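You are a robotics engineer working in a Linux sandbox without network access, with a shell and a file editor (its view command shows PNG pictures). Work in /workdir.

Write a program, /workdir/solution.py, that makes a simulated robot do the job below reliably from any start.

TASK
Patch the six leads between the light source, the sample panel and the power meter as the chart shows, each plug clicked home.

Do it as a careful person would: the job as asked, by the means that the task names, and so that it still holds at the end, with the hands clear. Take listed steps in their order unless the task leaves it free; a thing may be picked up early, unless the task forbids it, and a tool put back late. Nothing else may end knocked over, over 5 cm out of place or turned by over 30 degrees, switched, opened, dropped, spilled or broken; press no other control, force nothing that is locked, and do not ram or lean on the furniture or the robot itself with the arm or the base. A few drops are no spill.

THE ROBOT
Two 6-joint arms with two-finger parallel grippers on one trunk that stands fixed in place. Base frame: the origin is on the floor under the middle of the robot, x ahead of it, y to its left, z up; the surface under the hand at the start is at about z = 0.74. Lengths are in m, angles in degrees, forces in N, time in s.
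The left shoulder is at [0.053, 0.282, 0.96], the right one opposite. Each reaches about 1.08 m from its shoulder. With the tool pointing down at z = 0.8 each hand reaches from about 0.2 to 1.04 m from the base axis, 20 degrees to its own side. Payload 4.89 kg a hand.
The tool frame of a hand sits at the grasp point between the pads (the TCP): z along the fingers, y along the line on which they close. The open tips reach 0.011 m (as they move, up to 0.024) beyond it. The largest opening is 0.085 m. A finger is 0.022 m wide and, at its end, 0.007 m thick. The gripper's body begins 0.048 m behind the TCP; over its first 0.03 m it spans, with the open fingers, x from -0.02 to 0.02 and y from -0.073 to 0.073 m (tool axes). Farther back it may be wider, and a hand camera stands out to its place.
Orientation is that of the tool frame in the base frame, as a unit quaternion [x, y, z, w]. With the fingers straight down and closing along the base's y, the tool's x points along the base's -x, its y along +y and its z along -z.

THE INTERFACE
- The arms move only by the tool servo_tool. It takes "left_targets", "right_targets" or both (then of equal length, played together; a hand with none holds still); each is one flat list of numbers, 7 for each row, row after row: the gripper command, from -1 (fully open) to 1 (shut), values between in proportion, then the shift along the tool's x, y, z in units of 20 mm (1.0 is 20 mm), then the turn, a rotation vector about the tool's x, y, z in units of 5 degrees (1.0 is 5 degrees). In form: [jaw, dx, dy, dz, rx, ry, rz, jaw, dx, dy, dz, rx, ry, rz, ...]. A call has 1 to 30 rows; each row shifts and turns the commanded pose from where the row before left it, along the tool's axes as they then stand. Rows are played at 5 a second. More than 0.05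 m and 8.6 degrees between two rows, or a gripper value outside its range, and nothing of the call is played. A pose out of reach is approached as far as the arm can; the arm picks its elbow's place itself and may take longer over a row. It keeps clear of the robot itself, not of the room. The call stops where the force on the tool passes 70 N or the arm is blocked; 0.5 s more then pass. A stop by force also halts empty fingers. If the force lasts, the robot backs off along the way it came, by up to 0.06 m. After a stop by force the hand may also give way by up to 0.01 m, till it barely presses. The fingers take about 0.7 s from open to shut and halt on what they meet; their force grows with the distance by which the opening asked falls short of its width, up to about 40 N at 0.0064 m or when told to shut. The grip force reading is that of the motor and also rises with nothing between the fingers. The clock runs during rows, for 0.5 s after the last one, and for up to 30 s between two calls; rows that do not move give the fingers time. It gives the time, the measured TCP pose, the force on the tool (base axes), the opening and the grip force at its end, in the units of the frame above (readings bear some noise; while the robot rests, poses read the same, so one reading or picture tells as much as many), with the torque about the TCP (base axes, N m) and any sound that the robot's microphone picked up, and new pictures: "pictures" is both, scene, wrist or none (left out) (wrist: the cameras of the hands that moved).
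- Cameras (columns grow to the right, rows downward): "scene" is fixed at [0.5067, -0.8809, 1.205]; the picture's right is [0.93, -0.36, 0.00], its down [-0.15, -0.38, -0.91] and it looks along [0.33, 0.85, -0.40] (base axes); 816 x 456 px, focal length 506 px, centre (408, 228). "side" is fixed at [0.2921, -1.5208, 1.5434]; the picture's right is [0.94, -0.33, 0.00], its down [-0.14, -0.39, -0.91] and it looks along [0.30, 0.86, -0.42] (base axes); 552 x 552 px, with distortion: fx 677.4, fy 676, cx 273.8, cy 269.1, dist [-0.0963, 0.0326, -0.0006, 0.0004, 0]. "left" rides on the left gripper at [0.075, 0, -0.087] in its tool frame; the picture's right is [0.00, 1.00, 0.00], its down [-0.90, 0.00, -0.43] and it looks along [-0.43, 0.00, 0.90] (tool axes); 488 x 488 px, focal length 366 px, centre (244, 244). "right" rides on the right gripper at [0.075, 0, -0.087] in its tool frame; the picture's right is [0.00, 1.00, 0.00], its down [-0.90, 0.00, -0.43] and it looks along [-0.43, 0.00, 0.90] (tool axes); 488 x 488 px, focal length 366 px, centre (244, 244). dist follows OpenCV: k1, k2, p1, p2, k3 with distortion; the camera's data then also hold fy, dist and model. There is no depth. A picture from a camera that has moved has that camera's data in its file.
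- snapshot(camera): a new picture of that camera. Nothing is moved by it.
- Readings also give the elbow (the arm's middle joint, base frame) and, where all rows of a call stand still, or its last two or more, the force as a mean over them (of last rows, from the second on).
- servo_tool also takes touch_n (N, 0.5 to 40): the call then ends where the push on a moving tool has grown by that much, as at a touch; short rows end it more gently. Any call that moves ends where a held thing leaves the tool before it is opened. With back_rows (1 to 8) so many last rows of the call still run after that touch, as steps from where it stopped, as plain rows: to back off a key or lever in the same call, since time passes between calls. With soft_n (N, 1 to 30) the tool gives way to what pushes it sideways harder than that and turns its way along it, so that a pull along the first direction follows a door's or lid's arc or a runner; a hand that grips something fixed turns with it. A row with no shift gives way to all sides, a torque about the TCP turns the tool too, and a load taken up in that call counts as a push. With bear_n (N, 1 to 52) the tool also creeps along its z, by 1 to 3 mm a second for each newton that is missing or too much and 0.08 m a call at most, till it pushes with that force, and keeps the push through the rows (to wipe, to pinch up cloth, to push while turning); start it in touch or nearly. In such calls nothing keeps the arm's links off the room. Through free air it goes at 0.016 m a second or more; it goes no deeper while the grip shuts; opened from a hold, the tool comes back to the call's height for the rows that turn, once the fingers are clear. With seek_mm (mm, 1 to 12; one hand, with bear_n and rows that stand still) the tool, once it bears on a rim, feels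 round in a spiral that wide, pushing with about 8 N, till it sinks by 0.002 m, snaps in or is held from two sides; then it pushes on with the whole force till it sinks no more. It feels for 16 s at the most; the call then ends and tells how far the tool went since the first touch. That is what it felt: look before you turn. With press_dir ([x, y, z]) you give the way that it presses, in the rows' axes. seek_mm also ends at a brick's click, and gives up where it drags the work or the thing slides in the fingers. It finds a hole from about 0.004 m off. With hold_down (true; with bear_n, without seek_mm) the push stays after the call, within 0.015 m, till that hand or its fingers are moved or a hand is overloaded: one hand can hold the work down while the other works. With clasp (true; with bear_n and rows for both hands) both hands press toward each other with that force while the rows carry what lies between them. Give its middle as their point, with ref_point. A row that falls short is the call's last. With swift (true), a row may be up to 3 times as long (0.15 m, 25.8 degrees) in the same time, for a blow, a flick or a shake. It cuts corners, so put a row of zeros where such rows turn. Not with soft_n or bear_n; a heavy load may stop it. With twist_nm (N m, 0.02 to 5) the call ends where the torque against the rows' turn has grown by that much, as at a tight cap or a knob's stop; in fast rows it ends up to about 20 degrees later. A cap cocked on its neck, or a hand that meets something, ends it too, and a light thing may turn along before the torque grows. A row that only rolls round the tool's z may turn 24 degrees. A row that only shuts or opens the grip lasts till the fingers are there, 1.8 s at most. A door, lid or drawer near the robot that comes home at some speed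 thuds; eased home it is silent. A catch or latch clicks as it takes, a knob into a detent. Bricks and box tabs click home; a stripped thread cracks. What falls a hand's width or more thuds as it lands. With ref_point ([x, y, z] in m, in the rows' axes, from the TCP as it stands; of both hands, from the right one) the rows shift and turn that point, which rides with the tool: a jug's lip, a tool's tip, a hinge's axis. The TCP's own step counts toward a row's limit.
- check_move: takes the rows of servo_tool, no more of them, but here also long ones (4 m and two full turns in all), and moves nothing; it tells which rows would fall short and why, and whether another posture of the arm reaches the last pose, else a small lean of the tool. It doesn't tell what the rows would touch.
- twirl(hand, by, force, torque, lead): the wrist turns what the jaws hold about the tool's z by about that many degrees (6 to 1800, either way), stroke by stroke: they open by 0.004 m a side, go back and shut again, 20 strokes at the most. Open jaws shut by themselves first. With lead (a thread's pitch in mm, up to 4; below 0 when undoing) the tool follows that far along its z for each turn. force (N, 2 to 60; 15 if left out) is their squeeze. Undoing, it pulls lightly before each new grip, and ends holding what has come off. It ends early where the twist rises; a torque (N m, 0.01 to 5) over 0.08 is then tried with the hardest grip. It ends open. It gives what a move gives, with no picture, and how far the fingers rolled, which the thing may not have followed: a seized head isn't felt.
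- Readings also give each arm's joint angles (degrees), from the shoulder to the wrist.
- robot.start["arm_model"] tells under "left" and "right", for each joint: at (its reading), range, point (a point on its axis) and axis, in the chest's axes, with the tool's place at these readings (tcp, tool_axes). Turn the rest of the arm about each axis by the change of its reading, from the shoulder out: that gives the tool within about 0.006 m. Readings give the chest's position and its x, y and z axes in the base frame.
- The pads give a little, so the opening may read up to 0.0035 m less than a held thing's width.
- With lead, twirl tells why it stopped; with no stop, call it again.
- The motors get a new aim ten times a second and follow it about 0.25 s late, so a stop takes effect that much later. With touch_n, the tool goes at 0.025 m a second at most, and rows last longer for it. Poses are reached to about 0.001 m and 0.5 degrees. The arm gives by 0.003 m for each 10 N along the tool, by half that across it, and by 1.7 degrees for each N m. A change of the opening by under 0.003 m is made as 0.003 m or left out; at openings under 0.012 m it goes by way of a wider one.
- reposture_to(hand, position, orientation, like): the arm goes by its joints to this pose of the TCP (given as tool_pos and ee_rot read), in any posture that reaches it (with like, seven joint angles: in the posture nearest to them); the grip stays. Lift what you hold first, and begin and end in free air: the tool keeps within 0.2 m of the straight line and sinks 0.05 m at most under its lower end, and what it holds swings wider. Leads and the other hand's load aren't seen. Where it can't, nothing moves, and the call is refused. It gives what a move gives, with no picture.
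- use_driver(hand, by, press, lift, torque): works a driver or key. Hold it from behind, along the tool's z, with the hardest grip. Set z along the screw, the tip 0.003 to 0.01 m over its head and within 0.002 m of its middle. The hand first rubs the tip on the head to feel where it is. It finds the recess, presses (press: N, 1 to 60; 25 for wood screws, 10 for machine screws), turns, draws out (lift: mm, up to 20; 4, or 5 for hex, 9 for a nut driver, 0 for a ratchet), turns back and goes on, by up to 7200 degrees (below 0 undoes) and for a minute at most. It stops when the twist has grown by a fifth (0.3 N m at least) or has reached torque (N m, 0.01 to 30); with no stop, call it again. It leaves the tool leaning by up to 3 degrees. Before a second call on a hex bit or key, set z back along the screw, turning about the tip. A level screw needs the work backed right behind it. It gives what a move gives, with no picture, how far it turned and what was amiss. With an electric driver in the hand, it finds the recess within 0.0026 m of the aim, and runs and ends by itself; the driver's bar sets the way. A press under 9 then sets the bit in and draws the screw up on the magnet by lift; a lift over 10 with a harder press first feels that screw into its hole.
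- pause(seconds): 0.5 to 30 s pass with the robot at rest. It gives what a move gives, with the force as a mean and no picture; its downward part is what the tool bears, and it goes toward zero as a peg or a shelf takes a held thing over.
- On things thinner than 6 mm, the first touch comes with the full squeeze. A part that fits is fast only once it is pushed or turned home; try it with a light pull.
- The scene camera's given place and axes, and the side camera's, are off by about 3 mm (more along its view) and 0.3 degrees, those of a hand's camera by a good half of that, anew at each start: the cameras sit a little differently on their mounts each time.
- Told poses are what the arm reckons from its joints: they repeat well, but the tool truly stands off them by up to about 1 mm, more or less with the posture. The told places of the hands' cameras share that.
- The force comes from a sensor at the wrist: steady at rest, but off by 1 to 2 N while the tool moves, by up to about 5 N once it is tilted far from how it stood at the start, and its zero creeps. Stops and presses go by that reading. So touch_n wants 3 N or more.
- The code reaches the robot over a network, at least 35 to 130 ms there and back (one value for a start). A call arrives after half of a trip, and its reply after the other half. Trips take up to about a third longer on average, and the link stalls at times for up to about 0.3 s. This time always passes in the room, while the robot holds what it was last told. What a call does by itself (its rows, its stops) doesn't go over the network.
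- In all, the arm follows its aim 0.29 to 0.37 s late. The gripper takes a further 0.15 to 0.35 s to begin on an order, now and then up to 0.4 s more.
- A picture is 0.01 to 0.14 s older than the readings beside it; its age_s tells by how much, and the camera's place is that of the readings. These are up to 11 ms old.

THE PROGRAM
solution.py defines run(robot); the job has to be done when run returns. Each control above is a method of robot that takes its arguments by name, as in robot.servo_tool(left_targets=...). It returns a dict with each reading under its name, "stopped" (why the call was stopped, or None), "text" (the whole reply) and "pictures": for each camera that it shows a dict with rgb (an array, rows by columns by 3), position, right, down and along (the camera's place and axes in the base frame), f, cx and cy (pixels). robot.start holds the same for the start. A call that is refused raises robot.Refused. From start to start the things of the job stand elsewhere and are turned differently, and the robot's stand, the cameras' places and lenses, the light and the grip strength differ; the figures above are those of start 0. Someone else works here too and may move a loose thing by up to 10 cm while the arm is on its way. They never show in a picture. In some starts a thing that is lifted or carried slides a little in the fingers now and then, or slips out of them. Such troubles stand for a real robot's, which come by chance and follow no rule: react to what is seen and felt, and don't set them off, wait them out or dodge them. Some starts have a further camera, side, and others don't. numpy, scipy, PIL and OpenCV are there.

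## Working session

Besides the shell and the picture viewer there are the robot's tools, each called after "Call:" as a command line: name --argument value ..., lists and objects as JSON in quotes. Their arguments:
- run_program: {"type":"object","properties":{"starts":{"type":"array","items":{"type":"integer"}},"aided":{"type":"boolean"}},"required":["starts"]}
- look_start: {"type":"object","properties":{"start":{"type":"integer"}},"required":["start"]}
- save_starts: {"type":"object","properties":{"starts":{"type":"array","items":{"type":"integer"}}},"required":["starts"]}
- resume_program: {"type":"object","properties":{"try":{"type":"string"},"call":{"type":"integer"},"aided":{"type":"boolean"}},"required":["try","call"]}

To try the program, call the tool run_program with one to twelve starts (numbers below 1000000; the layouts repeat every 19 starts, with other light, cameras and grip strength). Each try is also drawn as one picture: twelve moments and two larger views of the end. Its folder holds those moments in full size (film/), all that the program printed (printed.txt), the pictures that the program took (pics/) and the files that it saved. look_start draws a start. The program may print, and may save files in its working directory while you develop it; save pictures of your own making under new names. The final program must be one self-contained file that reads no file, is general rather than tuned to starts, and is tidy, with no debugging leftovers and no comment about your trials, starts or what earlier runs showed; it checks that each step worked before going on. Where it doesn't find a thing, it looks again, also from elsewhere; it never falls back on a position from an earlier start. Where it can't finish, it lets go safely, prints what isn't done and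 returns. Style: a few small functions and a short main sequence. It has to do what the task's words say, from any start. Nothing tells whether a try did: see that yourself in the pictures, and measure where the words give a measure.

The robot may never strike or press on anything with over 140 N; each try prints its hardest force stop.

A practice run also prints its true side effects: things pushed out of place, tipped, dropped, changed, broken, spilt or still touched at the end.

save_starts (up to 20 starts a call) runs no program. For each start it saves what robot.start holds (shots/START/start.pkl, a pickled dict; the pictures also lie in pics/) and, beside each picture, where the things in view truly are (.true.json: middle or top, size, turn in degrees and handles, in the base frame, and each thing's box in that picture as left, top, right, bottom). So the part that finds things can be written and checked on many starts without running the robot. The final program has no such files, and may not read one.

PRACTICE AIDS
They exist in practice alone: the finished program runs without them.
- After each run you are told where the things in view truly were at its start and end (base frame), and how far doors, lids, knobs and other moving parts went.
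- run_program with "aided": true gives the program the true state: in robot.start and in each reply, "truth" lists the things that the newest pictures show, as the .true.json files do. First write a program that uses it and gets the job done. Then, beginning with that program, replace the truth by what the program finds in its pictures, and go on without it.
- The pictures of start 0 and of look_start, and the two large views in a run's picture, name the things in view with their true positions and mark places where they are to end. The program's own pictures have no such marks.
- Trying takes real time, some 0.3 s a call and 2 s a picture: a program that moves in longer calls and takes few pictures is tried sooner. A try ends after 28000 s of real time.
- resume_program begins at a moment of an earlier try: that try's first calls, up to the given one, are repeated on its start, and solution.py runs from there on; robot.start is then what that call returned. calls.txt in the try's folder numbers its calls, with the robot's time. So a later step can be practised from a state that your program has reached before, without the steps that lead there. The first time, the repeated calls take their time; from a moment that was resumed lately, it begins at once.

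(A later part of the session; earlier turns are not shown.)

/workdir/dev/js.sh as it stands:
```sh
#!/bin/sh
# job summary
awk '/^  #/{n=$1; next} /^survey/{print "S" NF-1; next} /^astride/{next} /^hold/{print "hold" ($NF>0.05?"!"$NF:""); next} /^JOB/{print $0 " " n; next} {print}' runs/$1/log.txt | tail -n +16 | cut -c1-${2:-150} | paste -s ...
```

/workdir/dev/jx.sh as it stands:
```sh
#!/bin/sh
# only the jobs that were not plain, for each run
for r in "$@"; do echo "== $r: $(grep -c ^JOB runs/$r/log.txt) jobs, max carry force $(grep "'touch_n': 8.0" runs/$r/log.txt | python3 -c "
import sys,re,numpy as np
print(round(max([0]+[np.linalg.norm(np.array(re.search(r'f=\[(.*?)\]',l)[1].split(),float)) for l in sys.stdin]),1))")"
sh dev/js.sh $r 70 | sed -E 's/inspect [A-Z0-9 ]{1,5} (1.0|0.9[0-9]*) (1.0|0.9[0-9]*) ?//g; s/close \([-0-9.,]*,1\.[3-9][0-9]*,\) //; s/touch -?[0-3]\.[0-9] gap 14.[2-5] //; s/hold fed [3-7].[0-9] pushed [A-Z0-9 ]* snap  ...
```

Call:
run_program --starts '[36,31,55,11,14,15,16,18,19,20,23,26]'

```text
start 36: the program ran to its end; ended at 795 s after 327 calls; force stops 0; side effects: none; picture: runs/014_start36/film.png
truly, at the start (base frame, m): yellow test lead middle [0.679, 0.129, 0.742]; yellow test plug middle [0.679, -0.072, 0.745], turned -176.0 degrees; yellow test plug middle [0.707, -0.005, 0.745], turned -176.0 degrees; orange test lead middle [0.847, -0.418, 0.742]; orange test plug middle [0.839, -0.229, 0.745], turned 12.0 degrees; orange test plug middle [0.884, -0.286, 0.745], turned 12.0 degrees; purple test lead middle [0.762, 0.036, 0.745]; purple test plug middle [0.845, -0.137, 0.745], turned -150.0 degrees; purple test plug middle [0.84, -0.064, 0.745], turned -150.0 degrees; green test lead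 middle [0.717, -0.524, 0.742]; green test plug middle [0.775, -0.333, 0.745], turned -21.0 degrees; green test plug middle [0.781, -0.405, 0.745], turned -21.0 degrees; red test lead middle [0.802, 0.088, 0.742]; red test plug middle [0.736, -0.1, 0.745], turned 165.0 degrees; red test plug middle [0.784, -0.046, 0.745], turned 165.0 degrees; blue test lead middle [0.684, -0.459, 0.743]
truly, at the end (base frame, m): yellow test lead middle [0.779, -0.053, 0.759]; yellow test plug middle [0.885, -0.128, 0.786], turned -90.0 degrees; yellow test plug middle [0.886, 0.155, 0.786], turned -90.0 degrees; orange test lead middle [0.803, -0.049, 0.76]; orange test plug middle [0.885, -0.04, 0.785], turned -90.0 degrees; orange test plug middle [0.886, 0.111, 0.786], turned -90.0 degrees; purple test lead middle [0.784, -0.123, 0.758]; purple test plug middle [0.885, -0.216, 0.786], turned -90.0 degrees; purple test plug middle [0.886, 0.067, 0.786], turned -90.0 degrees; green test lead middle [0.746, -0.26, 0.757]; green test plug middle [0.886, -0.084, 0.786], turned -90.0 degrees; green test plug middle [0.885, -0.412, 0.786], turned -90.0 degrees; red test lead middle [0.788, -0.277, 0.763]; red test plug middle [0.885, -0.172, 0.786], turned -90.0 degrees; red test plug middle [0.885, -0.456, 0.786], turned -91.0 degrees; blue test lead middle [0.724, -0.32, 0.755]
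All six leads are patched.

start 31: the program ran to its end; ended at 666 s after 238 calls; force stops 0; side effects: none; picture: runs/014_start31/film.png
truly, at the start (base frame, m): yellow test lead middle [0.625, 0.041, 0.692]; yellow test plug middle [0.688, -0.123, 0.745], turned -162.0 degrees; yellow test plug middle [0.694, -0.051, 0.745], turned -147.0 degrees; orange test lead middle [0.864, -0.423, 0.742]; orange test plug middle [0.846, -0.226, 0.745], turned 1.0 degrees; orange test plug middle [0.879, -0.29, 0.745], turned 1.0 degrees; purple test lead middle [0.833, 0.047, 0.742]; purple test plug middle [0.75, -0.132, 0.745], turned 159.0 degrees; purple test plug middle [0.803, -0.082, 0.745], turned 159.0 degrees; green test lead middle [0.7, -0.434, 0.742]; green test plug middle [0.757, -0.244, 0.745], turned -22.0 degrees; green test plug middle [0.764, -0.315, 0.745], turned -22.0 degrees; red test lead middle [0.697, 0.194, 0.742]; red test plug middle [0.777, 0.012, 0.745], turned -153.0 degrees; red test plug middle [0.775, 0.084, 0.745], turned -152.0 degrees; blue test lead middle [0.644, -0.45, 0.738]
truly, at the end (base frame, m): yellow test lead middle [0.8, -0.071, 0.76]; yellow test plug middle [0.885, -0.128, 0.786], turned -90.0 degrees; yellow test plug middle [0.886, 0.155, 0.786], turned -89.0 degrees; orange test lead middle [0.835, -0.074, 0.771]; orange test plug middle [0.885, 0.111, 0.786], turned -88.0 degrees; orange test plug middle [0.885, -0.04, 0.786], turned -90.0 degrees; purple test lead middle [0.848, -0.039, 0.757]; purple test plug middle [0.885, -0.215, 0.786], turned -92.0 degrees; purple test plug middle [0.886, 0.068, 0.786], turned -90.0 degrees; green test lead middle [0.77, -0.241, 0.756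]; green test plug middle [0.885, -0.412, 0.786], turned -90.0 degrees; green test plug middle [0.885, -0.084, 0.786], turned -90.0 degrees; red test lead middle [0.787, -0.288, 0.76]; red test plug middle [0.885, -0.172, 0.786], turned -91.0 degrees; red test plug middle [0.885, -0.456, 0.786], turned -91.0 degrees; blue test lead middle [0.764, -0.294, 0.755]
All six leads are patched.

start 55: the program ran to its end; ended at 763 s after 305 calls; force stops 0; side effects: none; picture: runs/014_start55/film.png
truly, at the start (base frame, m): yellow test lead middle [0.679, 0.129, 0.742]; yellow test plug middle [0.679, -0.072, 0.745], turned -176.0 degrees; yellow test plug middle [0.707, -0.005, 0.745], turned -176.0 degrees; orange test lead middle [0.847, -0.418, 0.742]; orange test plug middle [0.839, -0.229, 0.745], turned 12.0 degrees; orange test plug middle [0.884, -0.286, 0.745], turned 12.0 degrees; purple test lead middle [0.762, 0.036, 0.745]; purple test plug middle [0.845, -0.137, 0.745], turned -150.0 degrees; purple test plug middle [0.84, -0.064, 0.745], turned -150.0 degrees; green test lead middle [0.717, -0.524, 0.742]; green test plug middle [0.775, -0.333, 0.745], turned -21.0 degrees; green test plug middle [0.781, -0.405, 0.745], turned -21.0 degrees; red test lead middle [0.802, 0.088, 0.742]; red test plug middle [0.736, -0.1, 0.745], turned 165.0 degrees; red test plug middle [0.784, -0.046, 0.745], turned 165.0 degrees; blue test lead middle [0.684, -0.459, 0.743]
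truly, at the end (base frame, m): yellow test lead middle [0.74, 0.007, 0.754]; yellow test plug middle [0.886, -0.128, 0.786], turned -90.0 degrees; yellow test plug middle [0.886, 0.156, 0.786], turned -90.0 degrees; orange test lead middle [0.77, -0.034, 0.758]; orange test plug middle [0.886, -0.04, 0.786], turned -90.0 degrees; orange test plug middle [0.886, 0.111, 0.786], turned -89.0 degrees; purple test lead middle [0.785, -0.081, 0.763]; purple test plug middle [0.885, -0.216, 0.786], turned -90.0 degrees; purple test plug middle [0.886, 0.067, 0.786], turned -90.0 degrees; green test lead middle [0.75, -0.264, 0.755]; green test plug middle [0.886, -0.084, 0.786], turned -90.0 degrees; green test plug middle [0.885, -0.412, 0.786], turned -90.0 degrees; red test lead middle [0.786, -0.243, 0.766]; red test plug middle [0.886, -0.173, 0.786], turned -90.0 degrees; red test plug middle [0.885, -0.456, 0.786], turned -90.0 degrees; blue test lead middle [0.761, -0.302, 0.757]
All six leads are patched.

start 11: the program ran to its end; ended at 784 s after 313 calls; force stops 0; side effects: none; picture: runs/014_start11/film.png
truly, at the start (base frame, m): yellow test lead middle [0.665, 0.138, 0.742]; yellow test plug middle [0.669, -0.064, 0.745], turned -175.0 degrees; yellow test plug middle [0.695, 0.004, 0.745], turned -175.0 degrees; orange test lead middle [0.785, -0.372, 0.742]; orange test plug middle [0.845, -0.185, 0.745], turned -24.0 degrees; orange test plug middle [0.85, -0.255, 0.745], turned -23.0 degrees; purple test lead middle [0.847, 0.092, 0.743]; purple test plug middle [0.818, -0.096, 0.745], turned 167.0 degrees; purple test plug middle [0.864, -0.04, 0.745], turned 167.0 degrees; green test lead middle [0.773, -0.415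, 0.743]; green test plug middle [0.761, -0.214, 0.745], turned -2.0 degrees; green test plug middle [0.79, -0.284, 0.745], turned -7.0 degrees; red test lead middle [0.79, 0.006, 0.742]; red test plug middle [0.683, -0.162, 0.745], turned 151.0 degrees; red test plug middle [0.742, -0.12, 0.745], turned 151.0 degrees; blue test lead middle [0.712, -0.477, 0.742]
truly, at the end (base frame, m): yellow test lead middle [0.778, -0.104, 0.758]; yellow test plug middle [0.885, -0.178, 0.786], turned -89.0 degrees; yellow test plug middle [0.885, 0.105, 0.786], turned -88.0 degrees; orange test lead middle [0.837, -0.123, 0.78]; orange test plug middle [0.885, 0.061, 0.786], turned -88.0 degrees; orange test plug middle [0.885, -0.09, 0.786], turned -90.0 degrees; purple test lead middle [0.746, -0.095, 0.753]; purple test plug middle [0.885, -0.266, 0.786], turned -90.0 degrees; purple test plug middle [0.886, 0.018, 0.786], turned -90.0 degrees; green test lead middle [0.827, -0.273, 0.774]; green test plug middle [0.885, -0.135, 0.786], turned -88.0 degrees; green test plug middle [0.885, -0.462, 0.786], turned -90.0 degrees; red test lead middle [0.793, -0.325, 0.761]; red test plug middle [0.885, -0.222, 0.786], turned -90.0 degrees; red test plug middle [0.885, -0.506, 0.786], turned -90.0 degrees; blue test lead middle [0.766, -0.445, 0.754]
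All six leads are patched.

start 14: the program ran to its end; ended at 659 s after 242 calls; force stops 0; side effects: none; picture: runs/014_start14/film.png
truly, at the start (base frame, m): yellow test lead middle [0.786, 0.049, 0.743]; yellow test plug middle [0.702, -0.121, 0.745], turned 145.0 degrees; yellow test plug middle [0.765, -0.085, 0.745], turned 145.0 degrees; orange test lead middle [0.815, -0.407, 0.742]; orange test plug middle [0.774, -0.214, 0.745], turned 8.0 degrees; orange test plug middle [0.814, -0.274, 0.745], turned 8.0 degrees; purple test lead middle [0.783, 0.259, 0.742]; purple test plug middle [0.772, 0.062, 0.745], turned -179.0 degrees; purple test plug middle [0.803, 0.127, 0.745], turned -179.0 degrees; green test lead middle [0.671, -0.431, 0.742]; green test plug middle [0.709, -0.241, 0.745], turned -4.0 degrees; green test plug middle [0.723, -0.302, 0.745], turned -16.0 degrees; red test lead middle [0.676, 0.17, 0.742]; red test plug middle [0.67, -0.03, 0.745], turned -177.0 degrees; red test plug middle [0.699, 0.037, 0.745], turned -177.0 degrees; blue test lead middle [0.637, -0.382, 0.742]
truly, at the end (base frame, m): yellow test lead middle [0.746, 0.096, 0.755]; yellow test plug middle [0.836, 0.206, 0.786], turned -90.0 degrees; yellow test plug middle [0.836, -0.078, 0.786], turned -90.0 degrees; orange test lead middle [0.747, -0.011, 0.76]; orange test plug middle [0.836, 0.161, 0.786], turned -90.0 degrees; orange test plug middle [0.836, 0.01, 0.786], turned -90.0 degrees; purple test lead middle [0.709, 0.016, 0.752]; purple test plug middle [0.835, -0.166, 0.786], turned -90.0 degrees; purple test plug middle [0.836, 0.118, 0.786], turned -90.0 degrees; green test lead middle [0.737, -0.23, 0.756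]; green test plug middle [0.835, -0.362, 0.786], turned -90.0 degrees; green test plug middle [0.836, -0.034, 0.786], turned -90.0 degrees; red test lead middle [0.703, -0.267, 0.756]; red test plug middle [0.836, -0.123, 0.786], turned -90.0 degrees; red test plug middle [0.835, -0.406, 0.786], turned -90.0 degrees; blue test lead middle [0.699, -0.303, 0.755]
All six leads are patched.

start 15: the program ran to its end; ended at 738 s after 297 calls; force stops 0; side effects: none; picture: runs/014_start15/film.png
truly, at the start (base frame, m): yellow test lead middle [0.62, 0.287, 0.742]; yellow test plug middle [0.654, 0.088, 0.745], turned -166.0 degrees; yellow test plug middle [0.669, 0.159, 0.745], turned -166.0 degrees; orange test lead middle [0.794, -0.244, 0.742]; orange test plug middle [0.765, -0.056, 0.745], turned 17.0 degrees; orange test plug middle [0.815, -0.109, 0.745], turned 17.0 degrees; purple test lead middle [0.789, 0.308, 0.742]; purple test plug middle [0.797, 0.111, 0.745], turned -174.0 degrees; purple test plug middle [0.821, 0.179, 0.745], turned -174.0 degrees; green test lead middle [0.608, -0.229, 0.739]; green test plug middle [0.686, -0.046, 0.745], turned -27.0 degrees; green test plug middle [0.685, -0.118, 0.745], turned -27.0 degrees; red test lead middle [0.704, 0.231, 0.742]; red test plug middle [0.699, 0.032, 0.745], turned -177.0 degrees; red test plug middle [0.728, 0.098, 0.745], turned -177.0 degrees; blue test lead middle [0.604, -0.394, 0.741]
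truly, at the end (base frame, m): yellow test lead middle [0.692, 0.12, 0.752]; yellow test plug middle [0.835, -0.028, 0.785], turned -90.0 degrees; yellow test plug middle [0.836, 0.255, 0.786], turned -90.0 degrees; orange test lead middle [0.74, 0.039, 0.761]; orange test plug middle [0.836, 0.212, 0.786], turned -90.0 degrees; orange test plug middle [0.836, 0.06, 0.786], turned -90.0 degrees; purple test lead middle [0.699, 0.049, 0.753]; purple test plug middle [0.835, -0.115, 0.786], turned -92.0 degrees; purple test plug middle [0.836, 0.168, 0.786], turned -90.0 degrees; green test lead middle [0.727, -0.112, 0.761]; green test plug middle [0.835, -0.312, 0.786], turned -91.0 degrees; green test plug middle [0.835, 0.015, 0.786], turned -88.0 degrees; red test lead middle [0.703, -0.223, 0.756]; red test plug middle [0.835, -0.073, 0.786], turned -90.0 degrees; red test plug middle [0.835, -0.356, 0.786], turned -90.0 degrees; blue test lead middle [0.679, -0.246, 0.753]
All six leads are patched.

start 16: the program ran to its end; ended at 666 s after 256 calls; force stops 0; side effects: none; picture: runs/014_start16/film.png
truly, at the start (base frame, m): yellow test lead middle [0.624, 0.166, 0.686]; yellow test plug middle [0.686, 0.007, 0.745], turned -162.0 degrees; yellow test plug middle [0.69, 0.079, 0.746], turned -145.0 degrees; orange test lead middle [0.84, -0.332, 0.742]; orange test plug middle [0.783, -0.151, 0.745], turned 27.0 degrees; orange test plug middle [0.841, -0.194, 0.745], turned 27.0 degrees; purple test lead middle [0.786, 0.183, 0.743]; purple test plug middle [0.828, -0.011, 0.745], turned -167.0 degrees; purple test plug middle [0.841, 0.065, 0.745], turned -170.0 degrees; green test lead middle [0.703, -0.432, 0.742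]; green test plug middle [0.77, -0.244, 0.745], turned -24.0 degrees; green test plug middle [0.773, -0.317, 0.745], turned -24.0 degrees; red test lead middle [0.786, 0.151, 0.743]; red test plug middle [0.743, -0.045, 0.745], turned 173.0 degrees; red test plug middle [0.786, 0.017, 0.745], turned 168.0 degrees; blue test lead middle [0.615, -0.353, 0.662]
truly, at the end (base frame, m): yellow test lead middle [0.74, 0.03, 0.753]; yellow test plug middle [0.886, -0.128, 0.786], turned -90.0 degrees; yellow test plug middle [0.886, 0.155, 0.786], turned -90.0 degrees; orange test lead middle [0.793, -0.026, 0.756]; orange test plug middle [0.886, -0.04, 0.786], turned -90.0 degrees; orange test plug middle [0.886, 0.111, 0.786], turned -90.0 degrees; purple test lead middle [0.795, -0.008, 0.754]; purple test plug middle [0.885, -0.216, 0.786], turned -90.0 degrees; purple test plug middle [0.886, 0.068, 0.786], turned -90.0 degrees; green test lead middle [0.759, -0.279, 0.757]; green test plug middle [0.886, -0.084, 0.786], turned -90.0 degrees; green test plug middle [0.885, -0.413, 0.786], turned -90.0 degrees; red test lead middle [0.794, -0.252, 0.766]; red test plug middle [0.885, -0.171, 0.786], turned -92.0 degrees; red test plug middle [0.885, -0.456, 0.786], turned -90.0 degrees; blue test lead middle [0.73, -0.336, 0.756]
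All six leads are patched.

start 18: the program ran to its end; ended at 762 s after 302 calls; force stops 0; side effects: none; picture: runs/014_start18/film.png
truly, at the start (base frame, m): yellow test lead middle [0.661, 0.264, 0.742]; yellow test plug middle [0.679, 0.063, 0.745], turned -171.0 degrees; yellow test plug middle [0.7, 0.133, 0.745], turned -171.0 degrees; orange test lead middle [0.811, -0.394, 0.742]; orange test plug middle [0.825, -0.198, 0.745], turned -8.0 degrees; orange test plug middle [0.847, -0.266, 0.745], turned -8.0 degrees; purple test lead middle [0.83, 0.263, 0.742]; purple test plug middle [0.84, 0.066, 0.745], turned -173.0 degrees; purple test plug middle [0.864, 0.135, 0.745], turned -173.0 degrees; green test lead middle [0.77, -0.354, 0.742]; green test plug middle [0.744, -0.155, 0.745], turned 5.0 degrees; green test plug middle [0.781, -0.222, 0.745], turned -6.0 degrees; red test lead middle [0.75, 0.166, 0.742]; red test plug middle [0.733, -0.032, 0.745], turned -171.0 degrees; red test plug middle [0.754, 0.037, 0.745], turned -171.0 degrees; blue test lead middle [0.678, -0.408, 0.742]
truly, at the end (base frame, m): yellow test lead middle [0.802, -0.011, 0.76]; yellow test plug middle [0.886, 0.205, 0.786], turned -89.0 degrees; yellow test plug middle [0.885, -0.078, 0.786], turned -90.0 degrees; orange test lead middle [0.833, -0.035, 0.781]; orange test plug middle [0.885, 0.161, 0.786], turned -88.0 degrees; orange test plug middle [0.886, 0.01, 0.786], turned -90.0 degrees; purple test lead middle [0.79, -0.032, 0.761]; purple test plug middle [0.885, -0.166, 0.786], turned -90.0 degrees; purple test plug middle [0.885, 0.117, 0.786], turned -90.0 degrees; green test lead middle [0.815, -0.183, 0.779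]; green test plug middle [0.885, -0.035, 0.786], turned -89.0 degrees; green test plug middle [0.885, -0.362, 0.785], turned -92.0 degrees; red test lead middle [0.803, -0.227, 0.766]; red test plug middle [0.885, -0.122, 0.786], turned -90.0 degrees; red test plug middle [0.885, -0.406, 0.786], turned -90.0 degrees; blue test lead middle [0.725, -0.281, 0.753]
All six leads are patched.

start 19: the program ran to its end; ended at 759 s after 296 calls; force stops 2, the hardest at 98 N; side effects: none; picture: runs/014_start19/film.png
truly, at the start (base frame, m): yellow test lead middle [0.669, 0.237, 0.742]; yellow test plug middle [0.682, 0.036, 0.745], turned -172.0 degrees; yellow test plug middle [0.705, 0.105, 0.745], turned -172.0 degrees; orange test lead middle [0.804, -0.302, 0.743]; orange test plug middle [0.814, -0.108, 0.745], turned -8.0 degrees; orange test plug middle [0.837, -0.176, 0.745], turned -8.0 degrees; purple test lead middle [0.878, 0.256, 0.742]; purple test plug middle [0.831, 0.065, 0.745], turned 170.0 degrees; purple test plug middle [0.874, 0.123, 0.745], turned 170.0 degrees; green test lead middle [0.789, -0.448, 0.742]; green test plug middle [0.751, -0.252, 0.745], turned 7.0 degrees; green test plug middle [0.791, -0.313, 0.745], turned 7.0 degrees; red test lead middle [0.759, 0.072, 0.742]; red test plug middle [0.69, -0.114, 0.745], turned 164.0 degrees; red test plug middle [0.739, -0.061, 0.745], turned 164.0 degrees; blue test lead middle [0.673, -0.422, 0.742]
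truly, at the end (base frame, m): yellow test lead middle [0.741, 0.088, 0.757]; yellow test plug middle [0.886, -0.078, 0.786], turned -90.0 degrees; yellow test plug middle [0.886, 0.206, 0.786], turned -90.0 degrees; orange test lead middle [0.781, 0.061, 0.767]; orange test plug middle [0.885, 0.163, 0.786], turned -92.0 degrees; orange test plug middle [0.885, 0.011, 0.785], turned -92.0 degrees; purple test lead middle [0.742, -0.032, 0.754]; purple test plug middle [0.886, -0.166, 0.786], turned -90.0 degrees; purple test plug middle [0.886, 0.118, 0.786], turned -90.0 degrees; green test lead middle [0.77, -0.156, 0.763]; green test plug middle [0.885, -0.361, 0.786], turned -91.0 degrees; green test plug middle [0.885, -0.035, 0.787], turned -88.0 degrees; red test lead middle [0.731, -0.195, 0.749]; red test plug middle [0.885, -0.405, 0.786], turned -92.0 degrees; red test plug middle [0.7, -0.062, 0.747], turned 166.0 degrees; blue test lead middle [0.735, -0.31, 0.752]
Stopped: stopped in row 8 (right hand): the force on the tool passed its limit at 98 N (the readings are from after the stop); the commanded pose is now the measured one
Not patched: 2 OUT

start 20: the program ran to its end; ended at 920 s after 358 calls; force stops 0; side effects: none; picture: runs/014_start20/film.png
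truly, at the start (base frame, m): yellow test lead middle [0.677, 0.296, 0.742]; yellow test plug middle [0.627, 0.096, 0.745], turned 172.0 degrees; yellow test plug middle [0.672, 0.165, 0.745], turned 173.0 degrees; orange test lead middle [0.705, -0.241, 0.744]; orange test plug middle [0.781, -0.069, 0.745], turned -28.0 degrees; orange test plug middle [0.779, -0.141, 0.745], turned -28.0 degrees; purple test lead middle [0.796, 0.255, 0.742]; purple test plug middle [0.782, 0.058, 0.745], turned 180.0 degrees; purple test plug middle [0.814, 0.123, 0.745], turned 180.0 degrees; green test lead middle [0.729, -0.324, 0.742]; green test plug middle [0.672, -0.133, 0.745], turned 12.0 degrees; green test plug middle [0.717, -0.19, 0.745], turned 12.0 degrees; red test lead middle [0.69, 0.232, 0.743]; red test plug middle [0.702, 0.039, 0.745], turned -171.0 degrees; red test plug middle [0.726, 0.095, 0.745], turned -172.0 degrees; blue test lead middle [0.69, -0.427, 0.742]
truly, at the end (base frame, m): yellow test lead middle [0.674, 0.015, 0.75]; yellow test plug middle [0.836, -0.028, 0.786], turned -90.0 degrees; yellow test plug middle [0.76, -0.013, 0.748], turned -90.0 degrees; orange test lead middle [0.714, 0.062, 0.756]; orange test plug middle [0.836, 0.212, 0.786], turned -90.0 degrees; orange test plug middle [0.836, 0.06, 0.786], turned -90.0 degrees; purple test lead middle [0.725, 0.01, 0.756]; purple test plug middle [0.836, -0.116, 0.786], turned -90.0 degrees; purple test plug middle [0.836, 0.167, 0.786], turned -90.0 degrees; green test lead middle [0.734, -0.18, 0.757]; green test plug middle [0.835, -0.312, 0.786], turned -90.0 degrees; green test plug middle [0.836, 0.016, 0.786], turned -90.0 degrees; red test lead middle [0.762, -0.126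, 0.767]; red test plug middle [0.835, -0.356, 0.786], turned -91.0 degrees; red test plug middle [0.836, -0.072, 0.786], turned -90.0 degrees; blue test lead middle [0.71, -0.263, 0.753]
Not patched: A

start 23: the program ran to its end; ended at 836 s after 306 calls; force stops 0; side effects: none; picture: runs/014_start23/film.png
truly, at the start (base frame, m): yellow test lead middle [0.688, 0.266, 0.742]; yellow test plug middle [0.67, 0.065, 0.745], turned 179.0 degrees; yellow test plug middle [0.703, 0.129, 0.745], turned 179.0 degrees; orange test lead middle [0.834, -0.287, 0.745]; orange test plug middle [0.85, -0.094, 0.745], turned -7.0 degrees; orange test plug middle [0.874, -0.162, 0.745], turned -7.0 degrees; purple test lead middle [0.84, 0.154, 0.742]; purple test plug middle [0.793, -0.028, 0.745], turned 155.0 degrees; purple test plug middle [0.85, 0.017, 0.745], turned 155.0 degrees; green test lead middle [0.86, -0.446, 0.742]; green test plug middle [0.83, -0.249, 0.745], turned 5.0 degrees; green test plug middle [0.867, -0.311, 0.745], turned 5.0 degrees; red test lead middle [0.746, 0.258, 0.742]; red test plug middle [0.744, 0.059, 0.745], turned -177.0 degrees; red test plug middle [0.772, 0.126, 0.745], turned -177.0 degrees; blue test lead middle [0.628, -0.36, 0.702]
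truly, at the end (base frame, m): yellow test lead middle [0.754, 0.036, 0.754]; yellow test plug middle [0.886, 0.205, 0.786], turned -90.0 degrees; yellow test plug middle [0.886, -0.079, 0.786], turned -90.0 degrees; orange test lead middle [0.817, -0.017, 0.771]; orange test plug middle [0.886, 0.009, 0.786], turned -90.0 degrees; orange test plug middle [0.885, 0.161, 0.786], turned -88.0 degrees; purple test lead middle [0.757, 0.015, 0.754]; purple test plug middle [0.885, -0.166, 0.786], turned -90.0 degrees; purple test plug middle [0.886, 0.117, 0.786], turned -90.0 degrees; green test lead middle [0.757, -0.231, 0.754]; green test plug middle [0.886, -0.035, 0.786], turned -90.0 degrees; green test plug middle [0.885, -0.362, 0.786], turned -90.0 degrees; red test lead middle [0.745, -0.253, 0.758]; red test plug middle [0.885, -0.122, 0.786], turned -90.0 degrees; red test plug middle [0.885, -0.406, 0.786], turned -90.0 degrees; blue test lead middle [0.816, -0.165, 0.762]
All six leads are patched.

start 26: the program ran to its end; ended at 592 s after 223 calls; force stops 0; side effects: none; picture: runs/014_start26/film.png
truly, at the start (base frame, m): yellow test lead middle [0.641, 0.339, 0.742]; yellow test plug middle [0.627, 0.138, 0.745], turned 180.0 degrees; yellow test plug middle [0.659, 0.203, 0.745], turned 180.0 degrees; orange test lead middle [0.809, -0.27, 0.742]; orange test plug middle [0.784, -0.074, 0.745], turned 3.0 degrees; orange test plug middle [0.82, -0.137, 0.745], turned 3.0 degrees; purple test lead middle [0.802, 0.227, 0.742]; purple test plug middle [0.76, 0.04, 0.745], turned 164.0 degrees; purple test plug middle [0.809, 0.094, 0.745], turned 164.0 degrees; green test lead middle [0.726, -0.233, 0.742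]; green test plug middle [0.682, -0.038, 0.745], turned 9.0 degrees; green test plug middle [0.724, -0.098, 0.745], turned 9.0 degrees; red test lead middle [0.738, 0.305, 0.742]; red test plug middle [0.709, 0.108, 0.745], turned 176.0 degrees; red test plug middle [0.746, 0.171, 0.745], turned 176.0 degrees; blue test lead middle [0.598, -0.347, 0.738]
truly, at the end (base frame, m): yellow test lead middle [0.688, 0.167, 0.755]; yellow test plug middle [0.836, 0.022, 0.786], turned -90.0 degrees; yellow test plug middle [0.836, 0.305, 0.786], turned -90.0 degrees; orange test lead middle [0.709, 0.112, 0.754]; orange test plug middle [0.835, 0.261, 0.786], turned -90.0 degrees; orange test plug middle [0.836, 0.109, 0.786], turned -90.0 degrees; purple test lead middle [0.703, 0.119, 0.756]; purple test plug middle [0.835, -0.066, 0.786], turned -90.0 degrees; purple test plug middle [0.836, 0.217, 0.786], turned -90.0 degrees; green test lead middle [0.741, -0.137, 0.758]; green test plug middle [0.835, -0.262, 0.786], turned -90.0 degrees; green test plug middle [0.836, 0.066, 0.786], turned -90.0 degrees; red test lead middle [0.691, -0.137, 0.756]; red test plug middle [0.835, -0.306, 0.785], turned -90.0 degrees; red test plug middle [0.836, -0.023, 0.786], turned -90.0 degrees; blue test lead middle [0.699, -0.233, 0.756]
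All six leads are patched.
```

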